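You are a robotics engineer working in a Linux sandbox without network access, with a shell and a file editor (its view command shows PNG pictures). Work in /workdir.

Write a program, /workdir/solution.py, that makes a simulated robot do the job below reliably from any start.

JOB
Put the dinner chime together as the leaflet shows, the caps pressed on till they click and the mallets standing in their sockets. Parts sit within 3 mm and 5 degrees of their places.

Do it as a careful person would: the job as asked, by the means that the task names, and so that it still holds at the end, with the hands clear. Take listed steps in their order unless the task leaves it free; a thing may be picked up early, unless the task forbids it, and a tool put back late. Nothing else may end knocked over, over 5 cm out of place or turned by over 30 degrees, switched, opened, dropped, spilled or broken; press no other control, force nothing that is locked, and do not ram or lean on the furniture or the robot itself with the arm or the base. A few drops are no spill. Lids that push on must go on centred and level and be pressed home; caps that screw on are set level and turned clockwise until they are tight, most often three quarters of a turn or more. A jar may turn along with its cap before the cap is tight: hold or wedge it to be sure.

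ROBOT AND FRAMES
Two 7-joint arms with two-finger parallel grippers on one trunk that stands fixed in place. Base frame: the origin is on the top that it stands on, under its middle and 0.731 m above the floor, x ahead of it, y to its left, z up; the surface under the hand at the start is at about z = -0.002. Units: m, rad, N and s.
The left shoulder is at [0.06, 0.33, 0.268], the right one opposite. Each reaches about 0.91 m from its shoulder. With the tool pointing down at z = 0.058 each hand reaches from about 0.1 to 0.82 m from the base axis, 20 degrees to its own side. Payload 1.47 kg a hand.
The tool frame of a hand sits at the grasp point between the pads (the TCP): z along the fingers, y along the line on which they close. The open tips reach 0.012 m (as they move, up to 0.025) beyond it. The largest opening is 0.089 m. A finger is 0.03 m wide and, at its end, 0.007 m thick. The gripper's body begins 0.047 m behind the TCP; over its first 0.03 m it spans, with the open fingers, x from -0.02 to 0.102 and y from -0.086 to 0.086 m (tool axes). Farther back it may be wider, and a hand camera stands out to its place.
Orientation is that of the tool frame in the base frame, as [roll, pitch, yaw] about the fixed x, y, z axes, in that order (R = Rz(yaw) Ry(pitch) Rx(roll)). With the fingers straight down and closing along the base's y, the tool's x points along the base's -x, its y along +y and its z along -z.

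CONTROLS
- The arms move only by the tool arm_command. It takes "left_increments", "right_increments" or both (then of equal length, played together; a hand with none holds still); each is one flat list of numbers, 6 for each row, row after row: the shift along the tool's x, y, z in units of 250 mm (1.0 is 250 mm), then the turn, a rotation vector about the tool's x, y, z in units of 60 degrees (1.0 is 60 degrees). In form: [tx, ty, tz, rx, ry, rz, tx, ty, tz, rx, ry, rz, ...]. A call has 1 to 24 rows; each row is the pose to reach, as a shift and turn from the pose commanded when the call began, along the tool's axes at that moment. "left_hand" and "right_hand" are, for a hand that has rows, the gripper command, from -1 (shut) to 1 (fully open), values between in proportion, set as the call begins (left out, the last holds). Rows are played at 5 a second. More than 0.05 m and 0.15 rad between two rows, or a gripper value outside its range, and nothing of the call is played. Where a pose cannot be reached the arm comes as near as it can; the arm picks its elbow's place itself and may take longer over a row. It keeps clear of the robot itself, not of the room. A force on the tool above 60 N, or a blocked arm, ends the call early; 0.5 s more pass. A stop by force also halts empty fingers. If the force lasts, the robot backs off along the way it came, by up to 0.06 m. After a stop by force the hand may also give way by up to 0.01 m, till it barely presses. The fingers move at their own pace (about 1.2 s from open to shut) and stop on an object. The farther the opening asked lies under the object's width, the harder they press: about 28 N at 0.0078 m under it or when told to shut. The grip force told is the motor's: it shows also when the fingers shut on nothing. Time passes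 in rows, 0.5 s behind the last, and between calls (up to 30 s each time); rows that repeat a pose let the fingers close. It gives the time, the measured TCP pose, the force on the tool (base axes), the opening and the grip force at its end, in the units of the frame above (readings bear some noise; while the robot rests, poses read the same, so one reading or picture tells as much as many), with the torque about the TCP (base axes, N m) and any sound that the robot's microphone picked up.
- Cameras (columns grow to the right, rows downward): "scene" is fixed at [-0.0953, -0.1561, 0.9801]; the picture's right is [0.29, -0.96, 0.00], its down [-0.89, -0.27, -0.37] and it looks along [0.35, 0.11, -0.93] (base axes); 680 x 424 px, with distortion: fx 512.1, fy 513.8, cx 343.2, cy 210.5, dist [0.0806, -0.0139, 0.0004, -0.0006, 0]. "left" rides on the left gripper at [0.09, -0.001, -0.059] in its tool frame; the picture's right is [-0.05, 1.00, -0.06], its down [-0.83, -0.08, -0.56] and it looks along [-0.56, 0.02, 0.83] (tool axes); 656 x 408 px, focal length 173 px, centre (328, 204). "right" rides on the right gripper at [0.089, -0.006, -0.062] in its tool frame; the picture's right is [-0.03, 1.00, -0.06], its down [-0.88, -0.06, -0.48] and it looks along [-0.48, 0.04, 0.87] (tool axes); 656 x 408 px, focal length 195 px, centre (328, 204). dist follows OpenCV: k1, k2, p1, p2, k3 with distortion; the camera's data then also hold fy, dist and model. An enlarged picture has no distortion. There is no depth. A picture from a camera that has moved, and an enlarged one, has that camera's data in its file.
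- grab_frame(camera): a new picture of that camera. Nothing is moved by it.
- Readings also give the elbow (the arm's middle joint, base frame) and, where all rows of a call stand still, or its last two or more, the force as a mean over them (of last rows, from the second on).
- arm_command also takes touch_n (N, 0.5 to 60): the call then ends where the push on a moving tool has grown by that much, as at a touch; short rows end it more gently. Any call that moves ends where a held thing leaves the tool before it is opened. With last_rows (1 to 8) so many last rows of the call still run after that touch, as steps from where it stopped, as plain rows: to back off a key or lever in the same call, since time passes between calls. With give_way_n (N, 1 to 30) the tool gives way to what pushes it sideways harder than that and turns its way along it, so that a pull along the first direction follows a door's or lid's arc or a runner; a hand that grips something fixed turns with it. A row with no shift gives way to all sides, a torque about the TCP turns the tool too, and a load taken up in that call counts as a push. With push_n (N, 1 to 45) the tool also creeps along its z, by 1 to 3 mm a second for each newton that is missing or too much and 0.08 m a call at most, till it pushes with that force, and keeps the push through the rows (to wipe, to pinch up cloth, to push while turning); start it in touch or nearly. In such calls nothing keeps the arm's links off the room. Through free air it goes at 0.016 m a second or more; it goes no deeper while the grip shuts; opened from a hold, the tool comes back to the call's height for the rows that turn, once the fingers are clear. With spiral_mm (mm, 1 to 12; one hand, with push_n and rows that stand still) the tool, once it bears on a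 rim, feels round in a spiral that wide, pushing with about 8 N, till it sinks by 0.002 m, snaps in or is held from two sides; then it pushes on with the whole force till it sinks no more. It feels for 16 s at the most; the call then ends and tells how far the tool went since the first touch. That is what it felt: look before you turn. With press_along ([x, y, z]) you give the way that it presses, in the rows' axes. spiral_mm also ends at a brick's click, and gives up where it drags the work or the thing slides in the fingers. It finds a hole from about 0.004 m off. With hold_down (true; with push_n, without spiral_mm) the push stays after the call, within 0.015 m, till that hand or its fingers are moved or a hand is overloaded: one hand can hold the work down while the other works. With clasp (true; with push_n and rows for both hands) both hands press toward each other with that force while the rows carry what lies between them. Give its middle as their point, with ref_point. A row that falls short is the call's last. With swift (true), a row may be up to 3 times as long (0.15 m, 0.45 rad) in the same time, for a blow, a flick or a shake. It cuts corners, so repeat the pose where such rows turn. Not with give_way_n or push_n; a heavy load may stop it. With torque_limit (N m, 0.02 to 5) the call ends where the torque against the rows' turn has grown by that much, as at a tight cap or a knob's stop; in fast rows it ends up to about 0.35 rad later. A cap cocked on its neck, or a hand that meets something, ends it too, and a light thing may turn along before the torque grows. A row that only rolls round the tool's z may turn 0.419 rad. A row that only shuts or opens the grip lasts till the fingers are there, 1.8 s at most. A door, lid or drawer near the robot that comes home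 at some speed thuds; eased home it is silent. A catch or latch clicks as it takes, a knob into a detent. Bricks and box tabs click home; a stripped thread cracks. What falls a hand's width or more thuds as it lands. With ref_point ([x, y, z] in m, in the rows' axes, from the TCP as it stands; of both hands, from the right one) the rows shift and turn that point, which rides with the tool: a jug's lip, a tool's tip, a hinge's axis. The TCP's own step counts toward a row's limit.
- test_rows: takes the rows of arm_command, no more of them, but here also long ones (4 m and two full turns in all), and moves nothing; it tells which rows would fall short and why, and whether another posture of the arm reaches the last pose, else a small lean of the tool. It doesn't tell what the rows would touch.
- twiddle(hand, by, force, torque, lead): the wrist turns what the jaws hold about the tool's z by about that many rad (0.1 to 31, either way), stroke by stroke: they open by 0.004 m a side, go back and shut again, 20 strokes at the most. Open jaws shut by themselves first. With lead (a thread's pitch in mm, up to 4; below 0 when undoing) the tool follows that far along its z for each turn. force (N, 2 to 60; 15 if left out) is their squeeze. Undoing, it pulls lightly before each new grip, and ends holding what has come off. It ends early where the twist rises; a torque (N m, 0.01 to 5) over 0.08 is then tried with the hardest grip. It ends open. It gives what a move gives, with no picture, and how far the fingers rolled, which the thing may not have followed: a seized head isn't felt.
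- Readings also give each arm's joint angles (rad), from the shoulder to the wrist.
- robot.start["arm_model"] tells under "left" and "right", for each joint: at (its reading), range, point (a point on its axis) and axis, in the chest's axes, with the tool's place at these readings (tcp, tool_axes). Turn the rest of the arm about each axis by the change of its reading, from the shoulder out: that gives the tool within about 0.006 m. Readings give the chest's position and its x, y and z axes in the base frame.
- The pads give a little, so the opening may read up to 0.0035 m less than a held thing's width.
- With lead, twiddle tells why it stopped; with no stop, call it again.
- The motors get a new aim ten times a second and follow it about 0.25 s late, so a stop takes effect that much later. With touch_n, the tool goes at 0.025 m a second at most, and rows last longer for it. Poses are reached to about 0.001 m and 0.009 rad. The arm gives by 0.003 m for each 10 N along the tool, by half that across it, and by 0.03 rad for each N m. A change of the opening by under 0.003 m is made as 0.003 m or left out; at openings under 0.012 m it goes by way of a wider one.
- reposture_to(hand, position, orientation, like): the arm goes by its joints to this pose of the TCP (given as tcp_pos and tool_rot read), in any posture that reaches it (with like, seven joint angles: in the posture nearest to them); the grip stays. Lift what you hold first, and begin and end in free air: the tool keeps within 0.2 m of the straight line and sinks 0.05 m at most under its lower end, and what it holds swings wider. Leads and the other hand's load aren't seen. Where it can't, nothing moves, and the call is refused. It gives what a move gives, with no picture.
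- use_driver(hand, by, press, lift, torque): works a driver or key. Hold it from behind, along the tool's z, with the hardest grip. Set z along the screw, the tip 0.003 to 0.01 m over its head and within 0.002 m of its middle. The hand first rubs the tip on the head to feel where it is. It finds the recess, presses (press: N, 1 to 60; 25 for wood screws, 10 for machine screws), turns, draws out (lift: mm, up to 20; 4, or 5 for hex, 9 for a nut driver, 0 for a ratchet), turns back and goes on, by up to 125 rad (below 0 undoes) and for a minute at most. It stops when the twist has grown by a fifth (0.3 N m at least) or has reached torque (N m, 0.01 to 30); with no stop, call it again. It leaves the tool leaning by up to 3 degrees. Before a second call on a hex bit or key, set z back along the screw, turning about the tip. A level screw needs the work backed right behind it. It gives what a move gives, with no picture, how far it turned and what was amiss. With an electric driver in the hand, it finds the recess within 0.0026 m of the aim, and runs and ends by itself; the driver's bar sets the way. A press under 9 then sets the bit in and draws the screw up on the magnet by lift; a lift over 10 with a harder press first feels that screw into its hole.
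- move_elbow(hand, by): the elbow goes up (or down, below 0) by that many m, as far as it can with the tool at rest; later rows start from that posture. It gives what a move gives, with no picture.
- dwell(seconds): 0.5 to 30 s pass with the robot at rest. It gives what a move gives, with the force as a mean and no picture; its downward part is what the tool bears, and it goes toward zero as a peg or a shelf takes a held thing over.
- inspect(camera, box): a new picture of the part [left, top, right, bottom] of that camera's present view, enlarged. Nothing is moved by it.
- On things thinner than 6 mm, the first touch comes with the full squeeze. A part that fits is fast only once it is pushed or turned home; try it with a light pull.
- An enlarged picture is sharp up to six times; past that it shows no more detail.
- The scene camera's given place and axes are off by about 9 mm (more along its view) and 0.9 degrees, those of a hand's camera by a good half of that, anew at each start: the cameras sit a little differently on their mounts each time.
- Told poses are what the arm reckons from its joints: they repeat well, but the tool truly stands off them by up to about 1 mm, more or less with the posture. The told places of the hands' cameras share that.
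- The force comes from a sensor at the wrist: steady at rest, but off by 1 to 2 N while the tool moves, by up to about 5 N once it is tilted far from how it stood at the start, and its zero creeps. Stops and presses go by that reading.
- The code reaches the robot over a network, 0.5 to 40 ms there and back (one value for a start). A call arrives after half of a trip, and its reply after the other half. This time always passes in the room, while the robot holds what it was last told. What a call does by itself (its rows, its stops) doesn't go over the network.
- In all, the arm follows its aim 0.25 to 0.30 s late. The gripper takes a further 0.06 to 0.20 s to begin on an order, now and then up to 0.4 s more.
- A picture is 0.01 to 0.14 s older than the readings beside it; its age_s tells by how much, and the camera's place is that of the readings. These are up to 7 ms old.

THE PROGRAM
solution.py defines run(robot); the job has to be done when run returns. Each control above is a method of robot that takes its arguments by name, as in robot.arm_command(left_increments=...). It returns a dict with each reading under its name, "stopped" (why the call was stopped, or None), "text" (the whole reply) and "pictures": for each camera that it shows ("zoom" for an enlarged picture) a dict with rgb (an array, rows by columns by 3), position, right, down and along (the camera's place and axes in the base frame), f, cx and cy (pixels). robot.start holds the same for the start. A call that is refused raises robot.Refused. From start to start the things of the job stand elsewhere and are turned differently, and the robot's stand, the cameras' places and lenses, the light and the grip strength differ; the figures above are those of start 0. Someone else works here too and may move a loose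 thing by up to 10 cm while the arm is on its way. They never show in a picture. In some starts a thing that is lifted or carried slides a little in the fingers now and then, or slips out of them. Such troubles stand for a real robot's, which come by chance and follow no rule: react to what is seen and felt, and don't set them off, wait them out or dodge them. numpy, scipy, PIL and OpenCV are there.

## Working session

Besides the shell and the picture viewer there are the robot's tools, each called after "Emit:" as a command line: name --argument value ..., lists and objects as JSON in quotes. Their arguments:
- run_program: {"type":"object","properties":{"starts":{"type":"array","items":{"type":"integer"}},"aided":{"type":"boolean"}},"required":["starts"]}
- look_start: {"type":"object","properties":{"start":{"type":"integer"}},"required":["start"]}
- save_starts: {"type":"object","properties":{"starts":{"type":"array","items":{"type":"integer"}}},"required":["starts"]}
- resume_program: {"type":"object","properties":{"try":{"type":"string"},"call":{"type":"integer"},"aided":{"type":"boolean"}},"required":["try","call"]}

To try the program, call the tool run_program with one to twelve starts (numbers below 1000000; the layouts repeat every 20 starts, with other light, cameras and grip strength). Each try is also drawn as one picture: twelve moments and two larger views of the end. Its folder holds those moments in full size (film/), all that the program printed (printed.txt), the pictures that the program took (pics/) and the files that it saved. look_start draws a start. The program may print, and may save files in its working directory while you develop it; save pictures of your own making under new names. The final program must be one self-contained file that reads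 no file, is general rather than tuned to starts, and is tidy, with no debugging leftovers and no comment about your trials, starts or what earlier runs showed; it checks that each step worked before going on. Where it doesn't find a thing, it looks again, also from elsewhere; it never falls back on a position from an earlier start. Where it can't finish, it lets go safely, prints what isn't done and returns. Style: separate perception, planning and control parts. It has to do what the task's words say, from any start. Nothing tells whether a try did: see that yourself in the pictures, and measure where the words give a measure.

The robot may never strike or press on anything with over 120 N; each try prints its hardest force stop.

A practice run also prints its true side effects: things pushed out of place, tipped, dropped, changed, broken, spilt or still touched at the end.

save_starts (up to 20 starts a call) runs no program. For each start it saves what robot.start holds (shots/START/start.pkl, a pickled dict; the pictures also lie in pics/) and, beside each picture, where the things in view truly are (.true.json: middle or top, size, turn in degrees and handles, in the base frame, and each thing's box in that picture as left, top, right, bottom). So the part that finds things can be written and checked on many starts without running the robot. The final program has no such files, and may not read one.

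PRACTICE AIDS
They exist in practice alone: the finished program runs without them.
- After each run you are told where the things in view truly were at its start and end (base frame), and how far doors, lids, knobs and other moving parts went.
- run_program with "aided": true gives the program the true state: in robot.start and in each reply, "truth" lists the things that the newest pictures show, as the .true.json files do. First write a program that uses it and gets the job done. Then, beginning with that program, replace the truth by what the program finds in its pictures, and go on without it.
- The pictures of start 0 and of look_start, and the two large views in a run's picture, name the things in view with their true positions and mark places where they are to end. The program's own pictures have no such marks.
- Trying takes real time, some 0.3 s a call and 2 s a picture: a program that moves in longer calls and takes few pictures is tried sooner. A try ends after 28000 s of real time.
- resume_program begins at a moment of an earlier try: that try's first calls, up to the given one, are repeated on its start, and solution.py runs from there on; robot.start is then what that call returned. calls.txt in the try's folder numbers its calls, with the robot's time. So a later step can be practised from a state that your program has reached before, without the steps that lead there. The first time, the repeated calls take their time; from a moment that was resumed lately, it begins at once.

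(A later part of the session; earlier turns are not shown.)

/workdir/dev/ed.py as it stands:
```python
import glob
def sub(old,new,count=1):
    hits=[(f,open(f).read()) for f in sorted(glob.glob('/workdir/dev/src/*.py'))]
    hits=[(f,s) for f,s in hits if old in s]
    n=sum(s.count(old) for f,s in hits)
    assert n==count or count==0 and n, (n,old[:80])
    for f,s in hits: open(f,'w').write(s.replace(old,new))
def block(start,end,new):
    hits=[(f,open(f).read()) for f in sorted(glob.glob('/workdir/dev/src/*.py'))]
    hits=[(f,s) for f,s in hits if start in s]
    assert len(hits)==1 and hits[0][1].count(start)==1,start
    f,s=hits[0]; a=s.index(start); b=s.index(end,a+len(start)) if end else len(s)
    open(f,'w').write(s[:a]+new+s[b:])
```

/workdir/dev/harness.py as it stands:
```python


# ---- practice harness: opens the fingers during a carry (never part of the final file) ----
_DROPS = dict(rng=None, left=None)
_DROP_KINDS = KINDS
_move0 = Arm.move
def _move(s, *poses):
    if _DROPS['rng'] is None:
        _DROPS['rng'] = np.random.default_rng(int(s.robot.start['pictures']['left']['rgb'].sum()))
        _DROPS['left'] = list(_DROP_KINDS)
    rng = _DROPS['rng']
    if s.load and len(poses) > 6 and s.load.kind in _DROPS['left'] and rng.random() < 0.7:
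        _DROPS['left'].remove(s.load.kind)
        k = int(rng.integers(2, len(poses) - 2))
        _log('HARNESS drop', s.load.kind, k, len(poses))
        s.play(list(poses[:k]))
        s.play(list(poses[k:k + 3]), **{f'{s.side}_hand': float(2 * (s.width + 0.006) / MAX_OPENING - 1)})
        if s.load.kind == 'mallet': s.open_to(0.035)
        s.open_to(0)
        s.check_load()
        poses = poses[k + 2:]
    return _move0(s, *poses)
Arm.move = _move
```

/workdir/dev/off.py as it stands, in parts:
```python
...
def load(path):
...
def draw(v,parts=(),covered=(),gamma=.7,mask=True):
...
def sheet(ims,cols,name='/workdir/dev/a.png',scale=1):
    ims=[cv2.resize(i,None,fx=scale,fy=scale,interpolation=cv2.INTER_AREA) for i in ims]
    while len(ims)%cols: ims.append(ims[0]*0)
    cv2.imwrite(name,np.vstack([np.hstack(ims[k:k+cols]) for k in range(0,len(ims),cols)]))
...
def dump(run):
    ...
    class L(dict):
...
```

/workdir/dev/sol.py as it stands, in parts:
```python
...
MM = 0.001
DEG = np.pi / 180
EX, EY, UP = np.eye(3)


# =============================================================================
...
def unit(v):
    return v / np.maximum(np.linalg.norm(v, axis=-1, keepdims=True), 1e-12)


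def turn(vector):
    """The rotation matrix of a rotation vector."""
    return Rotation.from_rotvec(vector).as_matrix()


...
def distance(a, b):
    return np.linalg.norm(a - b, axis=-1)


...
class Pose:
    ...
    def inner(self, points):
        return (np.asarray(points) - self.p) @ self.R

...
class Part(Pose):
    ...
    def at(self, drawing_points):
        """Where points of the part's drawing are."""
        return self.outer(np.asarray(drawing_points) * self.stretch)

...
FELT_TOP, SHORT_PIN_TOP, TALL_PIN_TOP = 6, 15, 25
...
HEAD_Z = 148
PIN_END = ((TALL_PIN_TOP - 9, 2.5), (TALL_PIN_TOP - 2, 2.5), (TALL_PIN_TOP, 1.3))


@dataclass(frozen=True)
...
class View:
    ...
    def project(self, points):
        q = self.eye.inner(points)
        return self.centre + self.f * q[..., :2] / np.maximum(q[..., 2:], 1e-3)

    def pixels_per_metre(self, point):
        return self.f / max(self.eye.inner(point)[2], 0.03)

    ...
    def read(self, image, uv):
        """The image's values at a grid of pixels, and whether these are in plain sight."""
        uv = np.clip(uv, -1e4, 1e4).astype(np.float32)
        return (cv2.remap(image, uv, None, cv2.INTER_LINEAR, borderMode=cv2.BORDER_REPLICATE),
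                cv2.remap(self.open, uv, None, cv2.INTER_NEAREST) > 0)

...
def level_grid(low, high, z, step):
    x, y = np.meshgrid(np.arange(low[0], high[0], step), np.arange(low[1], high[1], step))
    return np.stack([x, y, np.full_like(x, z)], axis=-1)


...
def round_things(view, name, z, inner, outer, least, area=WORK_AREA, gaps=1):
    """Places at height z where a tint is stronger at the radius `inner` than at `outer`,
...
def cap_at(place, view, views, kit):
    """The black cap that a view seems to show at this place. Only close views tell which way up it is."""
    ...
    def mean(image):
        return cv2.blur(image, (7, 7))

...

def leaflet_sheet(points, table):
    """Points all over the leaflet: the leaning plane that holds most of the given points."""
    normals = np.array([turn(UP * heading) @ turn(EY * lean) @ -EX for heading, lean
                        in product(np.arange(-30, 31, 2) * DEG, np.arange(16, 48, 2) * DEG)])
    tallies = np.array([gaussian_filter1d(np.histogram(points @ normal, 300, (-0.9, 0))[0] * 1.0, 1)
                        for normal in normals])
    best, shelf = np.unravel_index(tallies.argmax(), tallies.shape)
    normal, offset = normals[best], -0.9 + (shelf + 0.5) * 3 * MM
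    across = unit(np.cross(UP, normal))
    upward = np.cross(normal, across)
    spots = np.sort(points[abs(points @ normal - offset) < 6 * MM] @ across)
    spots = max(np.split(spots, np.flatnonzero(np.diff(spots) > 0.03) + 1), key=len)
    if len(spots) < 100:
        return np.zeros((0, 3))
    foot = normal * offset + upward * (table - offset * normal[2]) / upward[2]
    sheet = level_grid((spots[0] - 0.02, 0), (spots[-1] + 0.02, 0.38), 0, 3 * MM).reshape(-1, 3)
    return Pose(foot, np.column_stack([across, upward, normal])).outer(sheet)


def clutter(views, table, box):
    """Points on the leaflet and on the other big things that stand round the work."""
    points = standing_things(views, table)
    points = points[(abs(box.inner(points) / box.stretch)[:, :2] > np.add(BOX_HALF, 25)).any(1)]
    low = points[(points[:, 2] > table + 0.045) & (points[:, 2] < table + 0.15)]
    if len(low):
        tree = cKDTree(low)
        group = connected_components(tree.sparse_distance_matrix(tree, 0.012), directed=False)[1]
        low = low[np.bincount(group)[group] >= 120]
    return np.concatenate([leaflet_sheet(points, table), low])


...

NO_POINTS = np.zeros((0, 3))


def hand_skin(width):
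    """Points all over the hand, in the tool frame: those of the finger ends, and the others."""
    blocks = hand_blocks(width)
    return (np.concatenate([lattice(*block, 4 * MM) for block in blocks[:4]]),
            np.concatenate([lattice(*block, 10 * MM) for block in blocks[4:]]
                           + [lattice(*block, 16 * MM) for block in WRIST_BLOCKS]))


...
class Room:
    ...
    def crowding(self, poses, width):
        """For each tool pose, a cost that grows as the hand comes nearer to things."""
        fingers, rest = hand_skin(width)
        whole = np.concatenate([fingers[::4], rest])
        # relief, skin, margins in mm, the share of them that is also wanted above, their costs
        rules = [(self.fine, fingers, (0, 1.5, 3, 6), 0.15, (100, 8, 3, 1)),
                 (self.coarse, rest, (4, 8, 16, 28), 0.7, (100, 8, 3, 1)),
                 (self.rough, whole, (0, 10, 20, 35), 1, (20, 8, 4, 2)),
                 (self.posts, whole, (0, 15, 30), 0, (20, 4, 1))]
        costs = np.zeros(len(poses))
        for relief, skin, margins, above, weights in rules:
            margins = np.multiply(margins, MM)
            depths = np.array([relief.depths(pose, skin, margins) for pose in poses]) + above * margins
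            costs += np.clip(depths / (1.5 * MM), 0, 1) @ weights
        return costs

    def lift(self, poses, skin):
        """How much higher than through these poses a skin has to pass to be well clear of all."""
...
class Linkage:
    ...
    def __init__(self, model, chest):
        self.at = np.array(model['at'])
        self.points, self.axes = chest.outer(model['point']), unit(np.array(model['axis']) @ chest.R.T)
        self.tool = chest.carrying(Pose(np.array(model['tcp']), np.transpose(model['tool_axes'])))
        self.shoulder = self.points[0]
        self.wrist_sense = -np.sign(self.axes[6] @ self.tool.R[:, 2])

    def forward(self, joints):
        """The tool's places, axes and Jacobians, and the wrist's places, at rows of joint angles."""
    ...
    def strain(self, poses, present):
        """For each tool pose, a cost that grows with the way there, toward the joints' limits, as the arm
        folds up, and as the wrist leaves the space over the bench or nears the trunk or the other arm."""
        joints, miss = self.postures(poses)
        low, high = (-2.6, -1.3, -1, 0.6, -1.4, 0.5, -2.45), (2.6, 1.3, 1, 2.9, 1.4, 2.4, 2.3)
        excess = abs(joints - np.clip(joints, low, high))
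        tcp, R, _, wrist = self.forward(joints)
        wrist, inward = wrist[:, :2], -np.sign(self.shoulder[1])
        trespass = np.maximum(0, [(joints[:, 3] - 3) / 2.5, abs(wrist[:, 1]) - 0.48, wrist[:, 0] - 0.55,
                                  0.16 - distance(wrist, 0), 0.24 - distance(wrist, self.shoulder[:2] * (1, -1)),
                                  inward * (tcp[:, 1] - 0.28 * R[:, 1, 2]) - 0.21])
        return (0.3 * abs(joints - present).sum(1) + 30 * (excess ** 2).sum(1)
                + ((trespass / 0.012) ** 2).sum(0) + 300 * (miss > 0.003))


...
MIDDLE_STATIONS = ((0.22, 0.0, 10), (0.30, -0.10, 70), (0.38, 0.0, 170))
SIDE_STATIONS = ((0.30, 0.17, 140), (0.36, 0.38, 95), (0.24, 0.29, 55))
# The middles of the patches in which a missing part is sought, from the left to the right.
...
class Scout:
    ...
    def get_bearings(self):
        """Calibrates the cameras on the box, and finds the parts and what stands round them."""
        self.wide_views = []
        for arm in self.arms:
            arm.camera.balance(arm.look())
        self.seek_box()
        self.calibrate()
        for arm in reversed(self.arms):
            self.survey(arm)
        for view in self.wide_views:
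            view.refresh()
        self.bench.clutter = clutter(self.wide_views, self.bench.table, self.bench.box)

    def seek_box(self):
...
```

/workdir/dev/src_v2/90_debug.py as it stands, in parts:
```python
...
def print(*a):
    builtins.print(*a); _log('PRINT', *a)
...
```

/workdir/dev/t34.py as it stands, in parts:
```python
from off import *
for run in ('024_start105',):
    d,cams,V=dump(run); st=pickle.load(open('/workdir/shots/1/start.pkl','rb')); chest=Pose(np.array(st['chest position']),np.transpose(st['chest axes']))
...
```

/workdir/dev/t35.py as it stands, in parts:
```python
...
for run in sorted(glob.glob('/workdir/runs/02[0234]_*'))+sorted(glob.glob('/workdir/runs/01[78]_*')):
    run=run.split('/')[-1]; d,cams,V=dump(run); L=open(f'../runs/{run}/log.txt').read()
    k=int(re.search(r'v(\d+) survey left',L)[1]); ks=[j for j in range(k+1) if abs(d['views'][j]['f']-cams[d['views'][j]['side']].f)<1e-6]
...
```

View /workdir/dev/a.png

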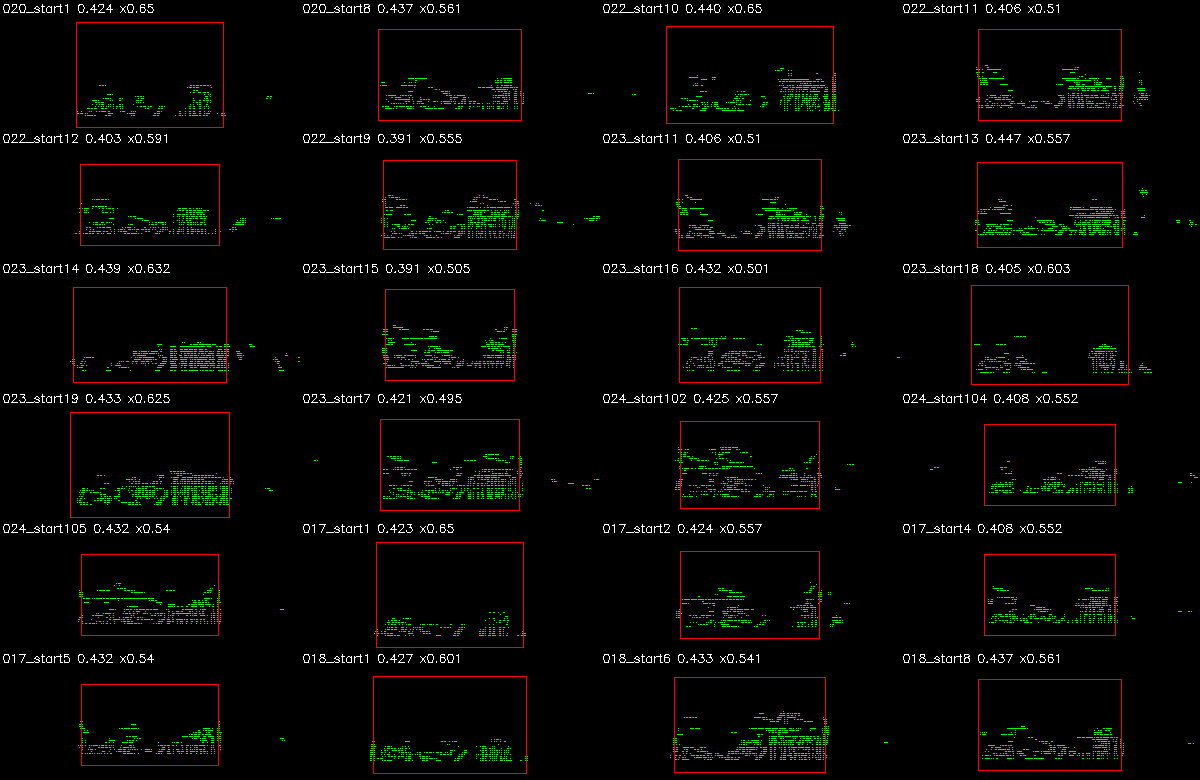

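```bash
cd /workdir/dev && cat > e33.py <<'EOF'
from ed import *
sub('''def leaflet_sheet(points, table):
    """Points all over the leaflet: the leaning plane that holds most of the given points."""''',
'''def leaflet_sheet(points, table, width):
    """Points wherever the leaflet may be: on the leaning plane that holds most of the given points."""''')
sub('''    spots = max(np.split(spots, np.flatnonzero(np.diff(spots) > 0.03) + 1), key=len)
    if len(spots) < 100:
        return np.zeros((0, 3))
''','''    if len(spots) < 100:
        return NO_POINTS
    ends = np.arange(spots[0] - width, spots[-1], 5 * MM)
    held = np.searchsorted(spots, ends + width) - np.searchsorted(spots, ends)
    ends = ends[held > 0.97 * held.max()]
''')
sub('''level_grid((spots[0] - 0.02, 0), (spots[-1] + 0.02, 0.38), 0, 3 * MM)''','''level_grid((ends[0], 0), (ends[-1] + width, 0.86 * width), 0, 3 * MM)''')
sub('''leaflet_sheet(points, table), low''','''leaflet_sheet(points, table, LEAFLET_WIDTH * MM * box.wide), low''')
sub('''NO_POINTS = np.zeros((0, 3))


def hand_skin''','''def hand_skin''')
sub('''EX, EY, UP = np.eye(3)
''','''EX, EY, UP = np.eye(3)
NO_POINTS = np.zeros((0, 3))
''')
sub('''(TALL_PIN_TOP, 1.3))
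''','''(TALL_PIN_TOP, 1.3))
LEAFLET_WIDTH = 430
''')
block('''        # relief, skin, margins in mm''','''        return costs

    def lift''','''        # For a relief and a skin: margins beside and above it in mm, and the costs of not keeping them.
        rules = [(self.fine, fingers, (0, 1.5, 3, 6), (0, 0.2, 0.4, 0.9), (100, 8, 3, 1)),
                 (self.coarse, rest, (0, 4, 8, 16, 28), (-15, 3, 6, 11, 20), (150, 100, 8, 3, 1)),
                 (self.rough, whole, (0, 0, 10, 20, 35), (-25, 0, 10, 20, 35), (150, 30, 8, 4, 2)),
                 (self.posts, whole, (0, 15, 30), (0, 0, 0), (20, 4, 1))]
        costs = np.zeros(len(poses))
        for relief, skin, beside, above, weights in rules:
            depths = np.array([relief.depths(pose, skin, np.multiply(beside, MM)) for pose in poses])
            costs += np.clip((depths / MM + above) / 1.5, 0, 1) @ weights
''')
block('''        tcp, R, _, wrist = self.forward(joints)
        wrist, inward''','''        return (0.3 * abs(joints''','''        tcp, R, _, wrist = self.forward(joints)
        wrist, flange = wrist[:, :2], (tcp - 0.28 * R[:, :, 2])[:, :2]
        beyond = np.maximum(abs(wrist), abs(flange)) - (self.wall - 0.07, 0.45)
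        trespass = np.maximum(0, [*(1.5 * beyond.T), (joints[:, 3] - 3) / 2.5, 0.16 - distance(wrist, 0),
                                  0.24 - distance(wrist, self.shoulder[:2] * (1, -1)),
                                  -flange[:, 1] * np.sign(self.shoulder[1]) - 0.21])
''')
sub('''        self.wrist_sense = -np.sign(self.axes[6] @ self.tool.R[:, 2])
''','''        self.wrist_sense = -np.sign(self.axes[6] @ self.tool.R[:, 2])
        self.wall = 0.6
''')
sub('''        self.bench.clutter = clutter(self.wide_views, self.bench.table, self.bench.box)
''','''        self.bench.clutter = things = clutter(self.wide_views, self.bench.table, self.bench.box)
        top_edge = things[things[:, 2] > self.bench.table + 0.25]
        for arm in self.arms if len(top_edge) else ():
            arm.linkage.wall = top_edge[:, 0].mean() + 0.05
''')
sub('''(0.36, 0.38, 95)''','''(0.35, 0.33, 95)''')
EOF
python e33.py; cat > t36.py <<'EOF'
from off import *
for run,(pts,table,wide,t) in pickle.load(open('leaf.pkl','rb')).items():
    P=Pose(np.array(t['centre']),turn(UP*t['yaw']*DEG)); s=leaflet_sheet(pts,table,.43*wide); q=P.inner(s)
    print(run[4:],f"{-q[:,0].min()-t['size'][0]/2:.3f} {q[:,0].max()-t['size'][0]/2:.3f} top {q[:,2].max()-t['size'][2]/2:.3f} wall {s[s[:,2]>table+.25,0].mean()+.05-t['centre'][0]-t['size'][1]/2:.3f}",end=' | ')
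EOF
python t36.py; cat > t37.py <<'EOF'
from off import *
import re
ims=[]
for run,ks in (('024_start105',(73,74,75)),('024_start102',None),('024_start104',None)):
    d,cams,V=dump(run); L=open(f'../runs/{run}/log.txt').read()
    print(run); print('\n'.join(re.sub(' +',' ',l)[:130] for l in L.split('\n') if re.search('HARNESS|examine cap|examine None|NUDGED|SET DOWN|hover False',l) and int(re.search(r' c(\d+)',l)[1])>250)[:2600])
EOF
python t37.py
```

```text
start1 0.046 0.044 top -0.001 wall 0.017 | start8 -0.006 0.021 top 0.034 wall 0.025 | start10 -0.014 0.061 top 0.065 wall 0.026 | start11 0.021 0.025 top 0.061 wall 0.039 | start12 0.062 0.034 top 0.083 wall 0.037 | start9 0.038 0.037 top 0.054 wall 0.023 | start11 0.025 0.021 top 0.061 wall 0.039 | start13 -0.018 0.029 top 0.042 wall 0.029 | start14 -0.009 0.089 top 0.039 wall 0.007 | start15 0.030 0.031 top 0.037 wall 0.029 | start16 -0.007 0.014 top 0.033 wall 0.013 | start18 0.023 0.057 top 0.073 wall 0.028 | start19 0.006 0.044 top 0.022 wall 0.028 | start7 0.007 0.032 top 0.044 wall 0.013 | start102 0.017 0.001 top 0.049 wall 0.027 | start104 0.021 0.059 top 0.043 wall 0.053 | start105 0.000 0.017 top 0.044 wall 0.048 | start1 0.051 0.032 top -0.002 wall 0.013 | start2 0.004 0.020 top 0.043 wall 0.034 | start4 0.017 0.042 top 0.056 wall 0.034 | start5 -0.005 0.016 top 0.051 wall 0.042 | start1 0.063 0.002 top 0.037 wall 0.032 | start6 0.014 0.030 top 0.040 wall 0.008 | start8 -0.005 0.027 top 0.035 wall 0.025 | 024_start105
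 376.0 c253 v72 HARNESS drop cap 10 16
 412.6 c276 v78 examine cap m0.97 at[ 335.1 -245.2 2.2] err[ 0.1 0.8 -0.8] tilt0.2/0
 431.3 c286 v79 HARNESS drop cap 12 15
 461.1 c306 v85 examine cap m0.96 at[307.5 15.5 50.7] err[ 0.5 0.5 -0.3] tilt0.1/0
 523.3 c349 v92 examine cap m0.96 at[ 243.4 -258.4 2.2] err[ 0.4 0.6 -0.8] tilt0.1/0
 579.6 c387 v99 examine cap m0.96 at[ 373.7 -244.8 1. ] err[ 0.7 0.2 -2. ] tilt0.1/0
024_start102
 407.9 c270 v78 examine cap m1.00 at[197.7 -87.3 -0.3] err[-0.3 0.7 -0.3] tilt0.2/0
 427.5 c280 v79 HARNESS drop cap 5 15
 464.3 c304 v85 examine cap m0.98 at[ 328.7 -105.4 -0. ] err[-0.3 0.6 -0. ] tilt0.2/0
 522.5 c344 v92 examine cap m0.96 at[ 313.9 -168.5 5.2] err[-0.1 0.5 -0.8] tilt0.1/0
 540.9 c354 v93 HARNESS drop cap 11 15
 583.8 c379 v99 examine cap m0.97 at[ 429.8 -165.2 5.3] err[ 0.8 0.8 -0.7] tilt0.2/0
 609.7 c391 v100 HARNESS drop cap 11 15
 649.3 c415 v106 examine cap m0.96 at[248.1 -48.8 -0.5] err[ 0.1 0.2 -0.5] tilt87.8/88
 682.3 c430 v107 SET DOWN
 689.2 c437 v110 examine cap m0.98 at[217.9 -77.9 -0.4] err[-0.1 0.1 -0.4] tilt88.0/88
 701.4 c443 v111 hover False cap m0.00 at[217.9 -77.9 -0.4] err[56.9 45.1 -0.4] tilt88.0/90
 709.3 c450 v114 examine None
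 728.0 c465 v120 examine cap m0.99 at[ 161.1 -122.4 -0. ] err[ 0.1 0.6 -0. ] tilt89.4/90
 767.1 c481 v121 SET DOWN
 782.1 c490 v124 examine cap m1.00 at[190.5 -88.1 0.2] err[0.5 0.9 0.2] tilt0.2/0
1267.7 c831 v242 examine cap m0.82 at[342.1 54.2 44.7] err[0.1 1.2 1.7] tilt81.9/89
1283.1 c838 v243 hover False cap m0.36 at[341.9 55.9 44.7] err[-0.1 2.9 1.7] tilt81.9/89
1290.8 c845 v246 examine None
024_start104
 376.8 c251 v75 HARNESS drop blue 15 18
 458.7 c304 v90 examine cap m0.99 at[ 203.1 -183.8 6.9] err[ 0.1 0.2 -0.1] tilt0.1/0
 477.5 c314 v91 HARNESS drop cap 3 14
 499.1 c331 v97 examine cap m1.00 at[ 205.3 -137.4 6.5] err[ 0.3 -0.4 -0.5] tilt0.2/0
 558.0 c371 v104 examine cap m0.97 at[ 245. -227. 11.8] err[ 0. 0. -0.2] tilt0.1/0
 579.5 c382 v105 HARNESS drop cap 12 16
 619.9 c407 v111 examine cap m0.96 at[ 183.2 -288. 7.2] err[ 0.2 -0. 0.2] tilt88.3/89
 643.7 c418 v112 HARNESS drop cap 22 53
 674.8 c437 v118 examine cap m0.87 at[ 252.3 -292.4 13.2] err[ 0.3 -0.4 0.2] tilt90.1/90
 705.2 c453 v122 examine cap m0.81 at[ 252.4 -292.4 12.5] err[ 0.4 -0.4 -0.5] tilt90.0/90
 726.1 c462 v122 NUDGED
 735.8 c470 v125 examine cap m0.84 at[ 249.8 -293.2 12.9] err[-0.2 -0.2 -0.1] tilt90.1/90
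 765.4 c486 v129 examine cap m0.87 at[ 249.7 -293.3 13.1] err[-0.3 -0.3 0.1] tilt89.8/90
 795.8 c507 v129 NUDGED
 804.8 c515 v132 examine None
 827.8 c531 v138 examine cap m0.96 at[ 404.6 -207.1 12.2] err[-0.4 -0.1 0.2] tilt0.5/0
 914.0 c588 v151 examine cap m0.88 at[ 250. -293.3 13.1] err[ 0. -0.3 0.1] tilt90.0/90
 944.2 c604 v155 examine cap m0.87 at[ 250. -293.2 13.2] err[ 0. -0.2 0.2] tilt89.9/90
 974.5 c624 v155 NUDGED
 982.5 c632 v158 examine None
1025.9 c662 v170 examine cap m0.89 at[ 250.2 -293.3 12.5] err[ 0.2 -0.3 -0.5] tilt90.3/90
1054.1 c678 v174 examine cap m0.88 at[ 250.2 -293.3 12.6] err[ 0.2 -0.3 -0.4] tilt90.4/90
1084.3 c701 v174 NUDGED
1093.2 c709 v177 examine None
1137.0 c741 v189 examine cap m0.92 at[ 250.1 -293.5 12.5] err[ 0.1 -0.5 -0.5] tilt90.1/90
1166.0 c757 v193 examine cap m0.92 at[ 250.2 -293.2 11.9] err[ 0.2 -0.2 -1.1] tilt90.0/90
1196.8 c778 v193 NUDGED
1205.7 c786 v196 examine None
1250.1 c818 v208 examine cap m0.85 at[ 250.2 -293.3 12.5] err[ 0.2 -0.3 -0.5] tilt89.9/90
1279.6 c834 v212 examine cap m0.86 at[ 250.3 -293.2 12. ] err[ 0.3 -0.2 -1. ] tilt89.9/90
1309.5 c855 v212 NUDGED
1317.4 c863 v215 examine None
1340.9 c880 v221 examine cap m0.89 at[ 250.3 -293.3 12.5] err[ 0.3 -0.3 -0.5] tilt90.3/90
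1369.8 c896 v225 examine cap m0.87 at[ 250.3 -293.3 12.6] err[ 0.3 -0.3 -0.4] tilt90.1/90
1400.4 c913 v225 NUDGED
1409.3 c921 v228 examine None
1454.2 c953 v240 examine cap m0.87 at[ 250.3 -293.5 12.5] err[ 0.3 -0.5 -0.5] tilt90.3/90
1482.5 c969 v244 examine cap m0.87 at[ 250.4 -293.3 12.4] err[ 0.4 -0.3 -0.6] tilt89.9/90
1513.2 c990 v244 NUDGED
1522.1 c998 v247 examine None
1566.7 c1030 v259 examine cap m0.86 at[ 250.2 -293.1 13.2] err[ 0.2 -0.1 0.2] tilt89.8/90
1596.8 c1046 v263 examine cap m0.88 at[ 250.4 -293.2 12.8] err[ 0.4 -0.2 -0.2] tilt89.9/90
```

```bash
cd /workdir/dev && sed -i 's/LEAFLET_WIDTH = 430/LEAFLET_WIDTH = 440/' src/00_head.py && cat > t37.py <<'EOF'
from off import *
ims=[]
def crop(v,p,r=.06):
    u=v.project(np.array(p)); s=r*v.pixels_per_metre(np.array(p)); M=np.array([[160/s,0,160-u[0]*160/s],[0,160/s,130-u[1]*160/s]])
    return cv2.warpAffine(draw(v,mask=False),M,(320,260),flags=cv2.INTER_CUBIC)
for run,ks,p in (('024_start105',(73,74,75,115),(.314,-.055,.036)),('024_start102',(94,95,242,243),(.36,.055,.043)),('024_start104',(116,117,118,119),(.252,-.292,.013))):
    d,cams,V=dump(run); ims+=[crop(V[k],p) for k in ks]
    print({(tuple(t['centre']),t.get('tilt')) for t in V[ks[0]].truth if t['name']=='bar cap'})
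sheet(ims,4)
EOF
python t37.py
```

```text
{((0.314, -0.056, 0.036), 90), ((0.243, -0.259, 0.003), 0), ((0.373, -0.245, 0.003), 0), ((0.335, -0.246, 0.003), 0)}
{((0.378, 0.133, 0.058), 0), ((0.342, 0.053, 0.043), 89), ((0.248, -0.049, 0.0), 88), ((0.429, -0.166, 0.006), 0)}
{((0.186, 0.036, 0.058), 0), ((0.405, -0.207, 0.012), 0), ((0.252, -0.292, 0.013), 90), ((0.263, 0.026, 0.045), 89)}
```

View /workdir/dev/a.png

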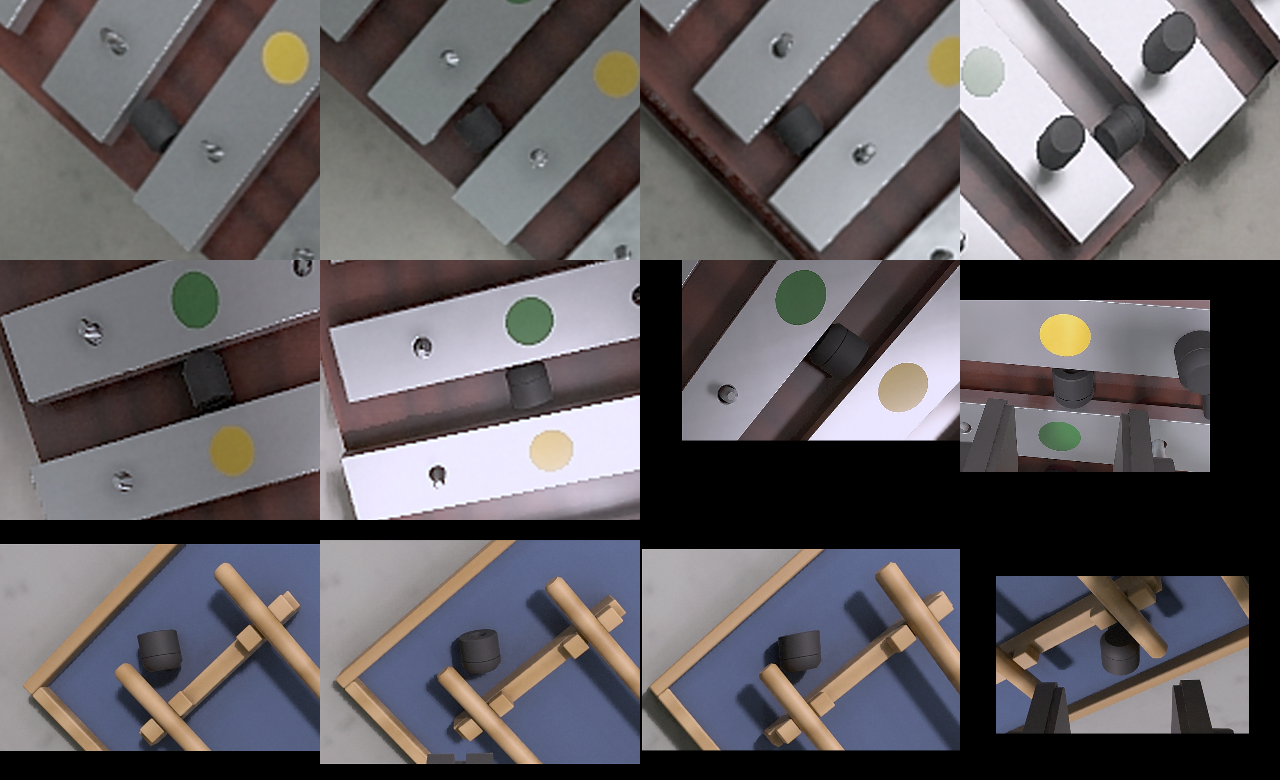

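```bash
cd /workdir/dev && grep -v "short:" ../runs/024_start104/log.txt | sed 's/  */ /g; s/ q\[.*//' | cut -c1-120 | sed -n '/c437 /,/c515 /p' | grep -v "hover\|examine\|PRINT\|False of-[5-9]"; cat > t38.py <<'EOF'
from off import *
import sol
CASES=(('024_start105',(73,74,75),(.314,-.056,.036)),('024_start105',(113,114,115),(.314,-.056,.036)),('024_start102',(94,95,96),(.342,.053,.043)),('024_start102',(240,241,242),(.342,.053,.043)),('024_start102',(244,245,246),(.342,.053,.043)),('024_start102',(101,102,103),(.396,.061,.044)),('024_start104',(106,107,108),(.263,.026,.045)))
if __name__=='__main__':
  for run,ks,p in CASES:
    d,cams,V=dump(run); vs=[V[k] for k in ks]; kit=vs[0].box; p=np.array(p); z=kit.at((0,0,-44))[2]+.025; out=[]
    for v in vs:
        pl=round_things(v,'dark',z,4*MM,14*MM*kit.wide,.035,(p[:2]-.19,p[:2]+.19),gaps=3)
        e=[np.linalg.norm(np.cross(unit(q-v.eye.p),q-p)) for q in pl]
        if not e or min(e)>.008: out.append(f'nocand({len(pl)})'); continue
        c=cap_at(pl[np.argmin(e)],v,vs,kit); out.append(f'rank{np.argmin(e)} '+(f'm{c.match:.2f} e{distance(c.p,p)*1000:.1f}' if c else 'None'))
    print(run,ks,out)
EOF
python t38.py
```

```text
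 674.8 c437 v118 tight 112.0
 674.8 c438 v118 choose right cost135.5 rank0 [ 262.4 -298.9 34.1] h147 tilt-8 roll0 top137
 693.4 c444 v119 feel True of-40.0 z40.6 w28.8 F[-0.4 0.2 1.4]
 694.5 c446 v119 choose right cost2.6 rank0 [ 234.9 -390.6 136.9] h-60 tilt14 roll0 top137
 705.2 c453 v122 tight 112.8
 705.2 c453 v122 picked False
 708.3 c455 v122 choose right cost219.0 rank0 [ 267.6 -289.6 35.2] h-171 tilt0 roll0 top137
 722.1 c459 v122 feel True of-25.0 z38.9 w0.0 F[ 0. -0.3 0.5]
 725.0 c461 v122 feel True of0.0 z41.7 w0.0 F[ 0.2 -0.1 -0.3]
 726.1 c462 v122 NUDGED
 726.1 c463 v122 choose right cost2.4 rank0 [ 228.2 -391.8 136.2] h-60 tilt14 roll0 top136
 735.8 c470 v125 tight 112.0
 735.8 c471 v125 choose right cost137.2 rank0 [ 261. -297.8 33.9] h158 tilt-8 roll0 top136
 753.8 c477 v126 feel True of-40.0 z41.0 w28.8 F[0. 0. 1.3]
 754.9 c479 v126 choose right cost2.7 rank0 [ 232.4 -391.5 136.6] h-60 tilt14 roll0 top137
 765.4 c486 v129 tight 112.6
 765.4 c486 v129 picked False
 768.8 c499 v129 choose right cost159.5 rank11 [ 200.8 -233.5 35.8] h-51 tilt0 roll0 top137
 779.2 c502 v129 feel True of-25.0 z46.0 w0.0 F[ 0.2 0. -0.1]
 794.6 c506 v129 feel False of0.0 z48.0 w0.0 F[ 0.1 -0.2 0. ]
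 795.8 c507 v129 NUDGED
 795.8 c508 v129 choose right cost2.5 rank0 [ 261.1 -277.1 136.9] h0 tilt14 roll0 top137
024_start105 (73, 74, 75) ['rank2 m0.65 e4.2', 'rank2 m0.71 e4.6', 'rank2 m0.64 e4.2']
024_start105 (113, 114, 115) ['rank4 None', 'rank3 m0.59 e11.0', 'nocand(14)']
024_start102 (94, 95, 96) ['nocand(14)', 'nocand(14)', 'rank2 m0.78 e4.7']
024_start102 (240, 241, 242) ['rank1 m0.75 e1.9', 'nocand(8)', 'rank3 m0.56 e6.7']
024_start102 (244, 245, 246) ['nocand(6)', 'rank1 m0.70 e1.9', 'rank0 m0.69 e2.0']
024_start102 (101, 102, 103) ['rank12 m0.58 e3.6', 'nocand(14)', 'rank1 m0.52 e3.4']
024_start104 (106, 107, 108) ['rank1 m0.71 e1.2', 'rank1 m0.71 e1.2', 'rank1 m0.72 e1.2']
```

```bash
cd /workdir/dev && ls && wc -l src/*.py && cat build.sh buildh.sh
```

```text
a.png
b.png
ba0.pkl
ba0.py
build.sh
buildh.sh
cal0.pkl
cal1.pkl
cal2.pkl
cal3.pkl
cal4.pkl
cal5.pkl
cal6.pkl
cal7.pkl
cal8.pkl
cal9.pkl
e1.py
e20.py
e21.py
e22.py
e23.py
e24.py
e25.py
e26.py
e27.py
e28.py
e29.py
e30.py
e31.py
e32.py
e33.py
ed.py
geo.py
harness.py
leaf.pkl
lib0.py
m0.png
m1.png
m2.png
m3.png
m4.png
meas.py
mont.py
o_left0.png
o_left4.png
o_right0.png
o_right4.png
off.py
rep.py
resume.py
sol.py
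src
src_v1
src_v2
t1.py
t2.py
t20.py
t21.py
t22.py
t23.py
t24.py
t25.py
t26.py
t27.py
t28.py
t29.py
t3.py
t30.py
t31.py
t32.py
t33.py
t34.py
t35.py
t36.py
t37.py
t38.py
t4.py
t5.py
t6.py
t7.py
t8.py
   230 src/00_head.py
   603 src/10_perception.py
    94 src/20_obstacles.py
   449 src/30_planning.py
   677 src/40_control.py
    86 src/90_debug.py
  2139 total
#!/bin/sh
# build.sh [final]
cd /workdir/dev
if [ "$1" = final ]; then cat src/[0-8]*.py > ../solution.py; else cat src/*.py > ../solution.py; fi
python -m py_compile ../solution.py && wc -l ../solution.py; rm -rf ../__pycache__
#!/bin/sh
cd /workdir/dev; ./build.sh; sed "s/= KINDS/= $1/" harness.py >> ../solution.py
```

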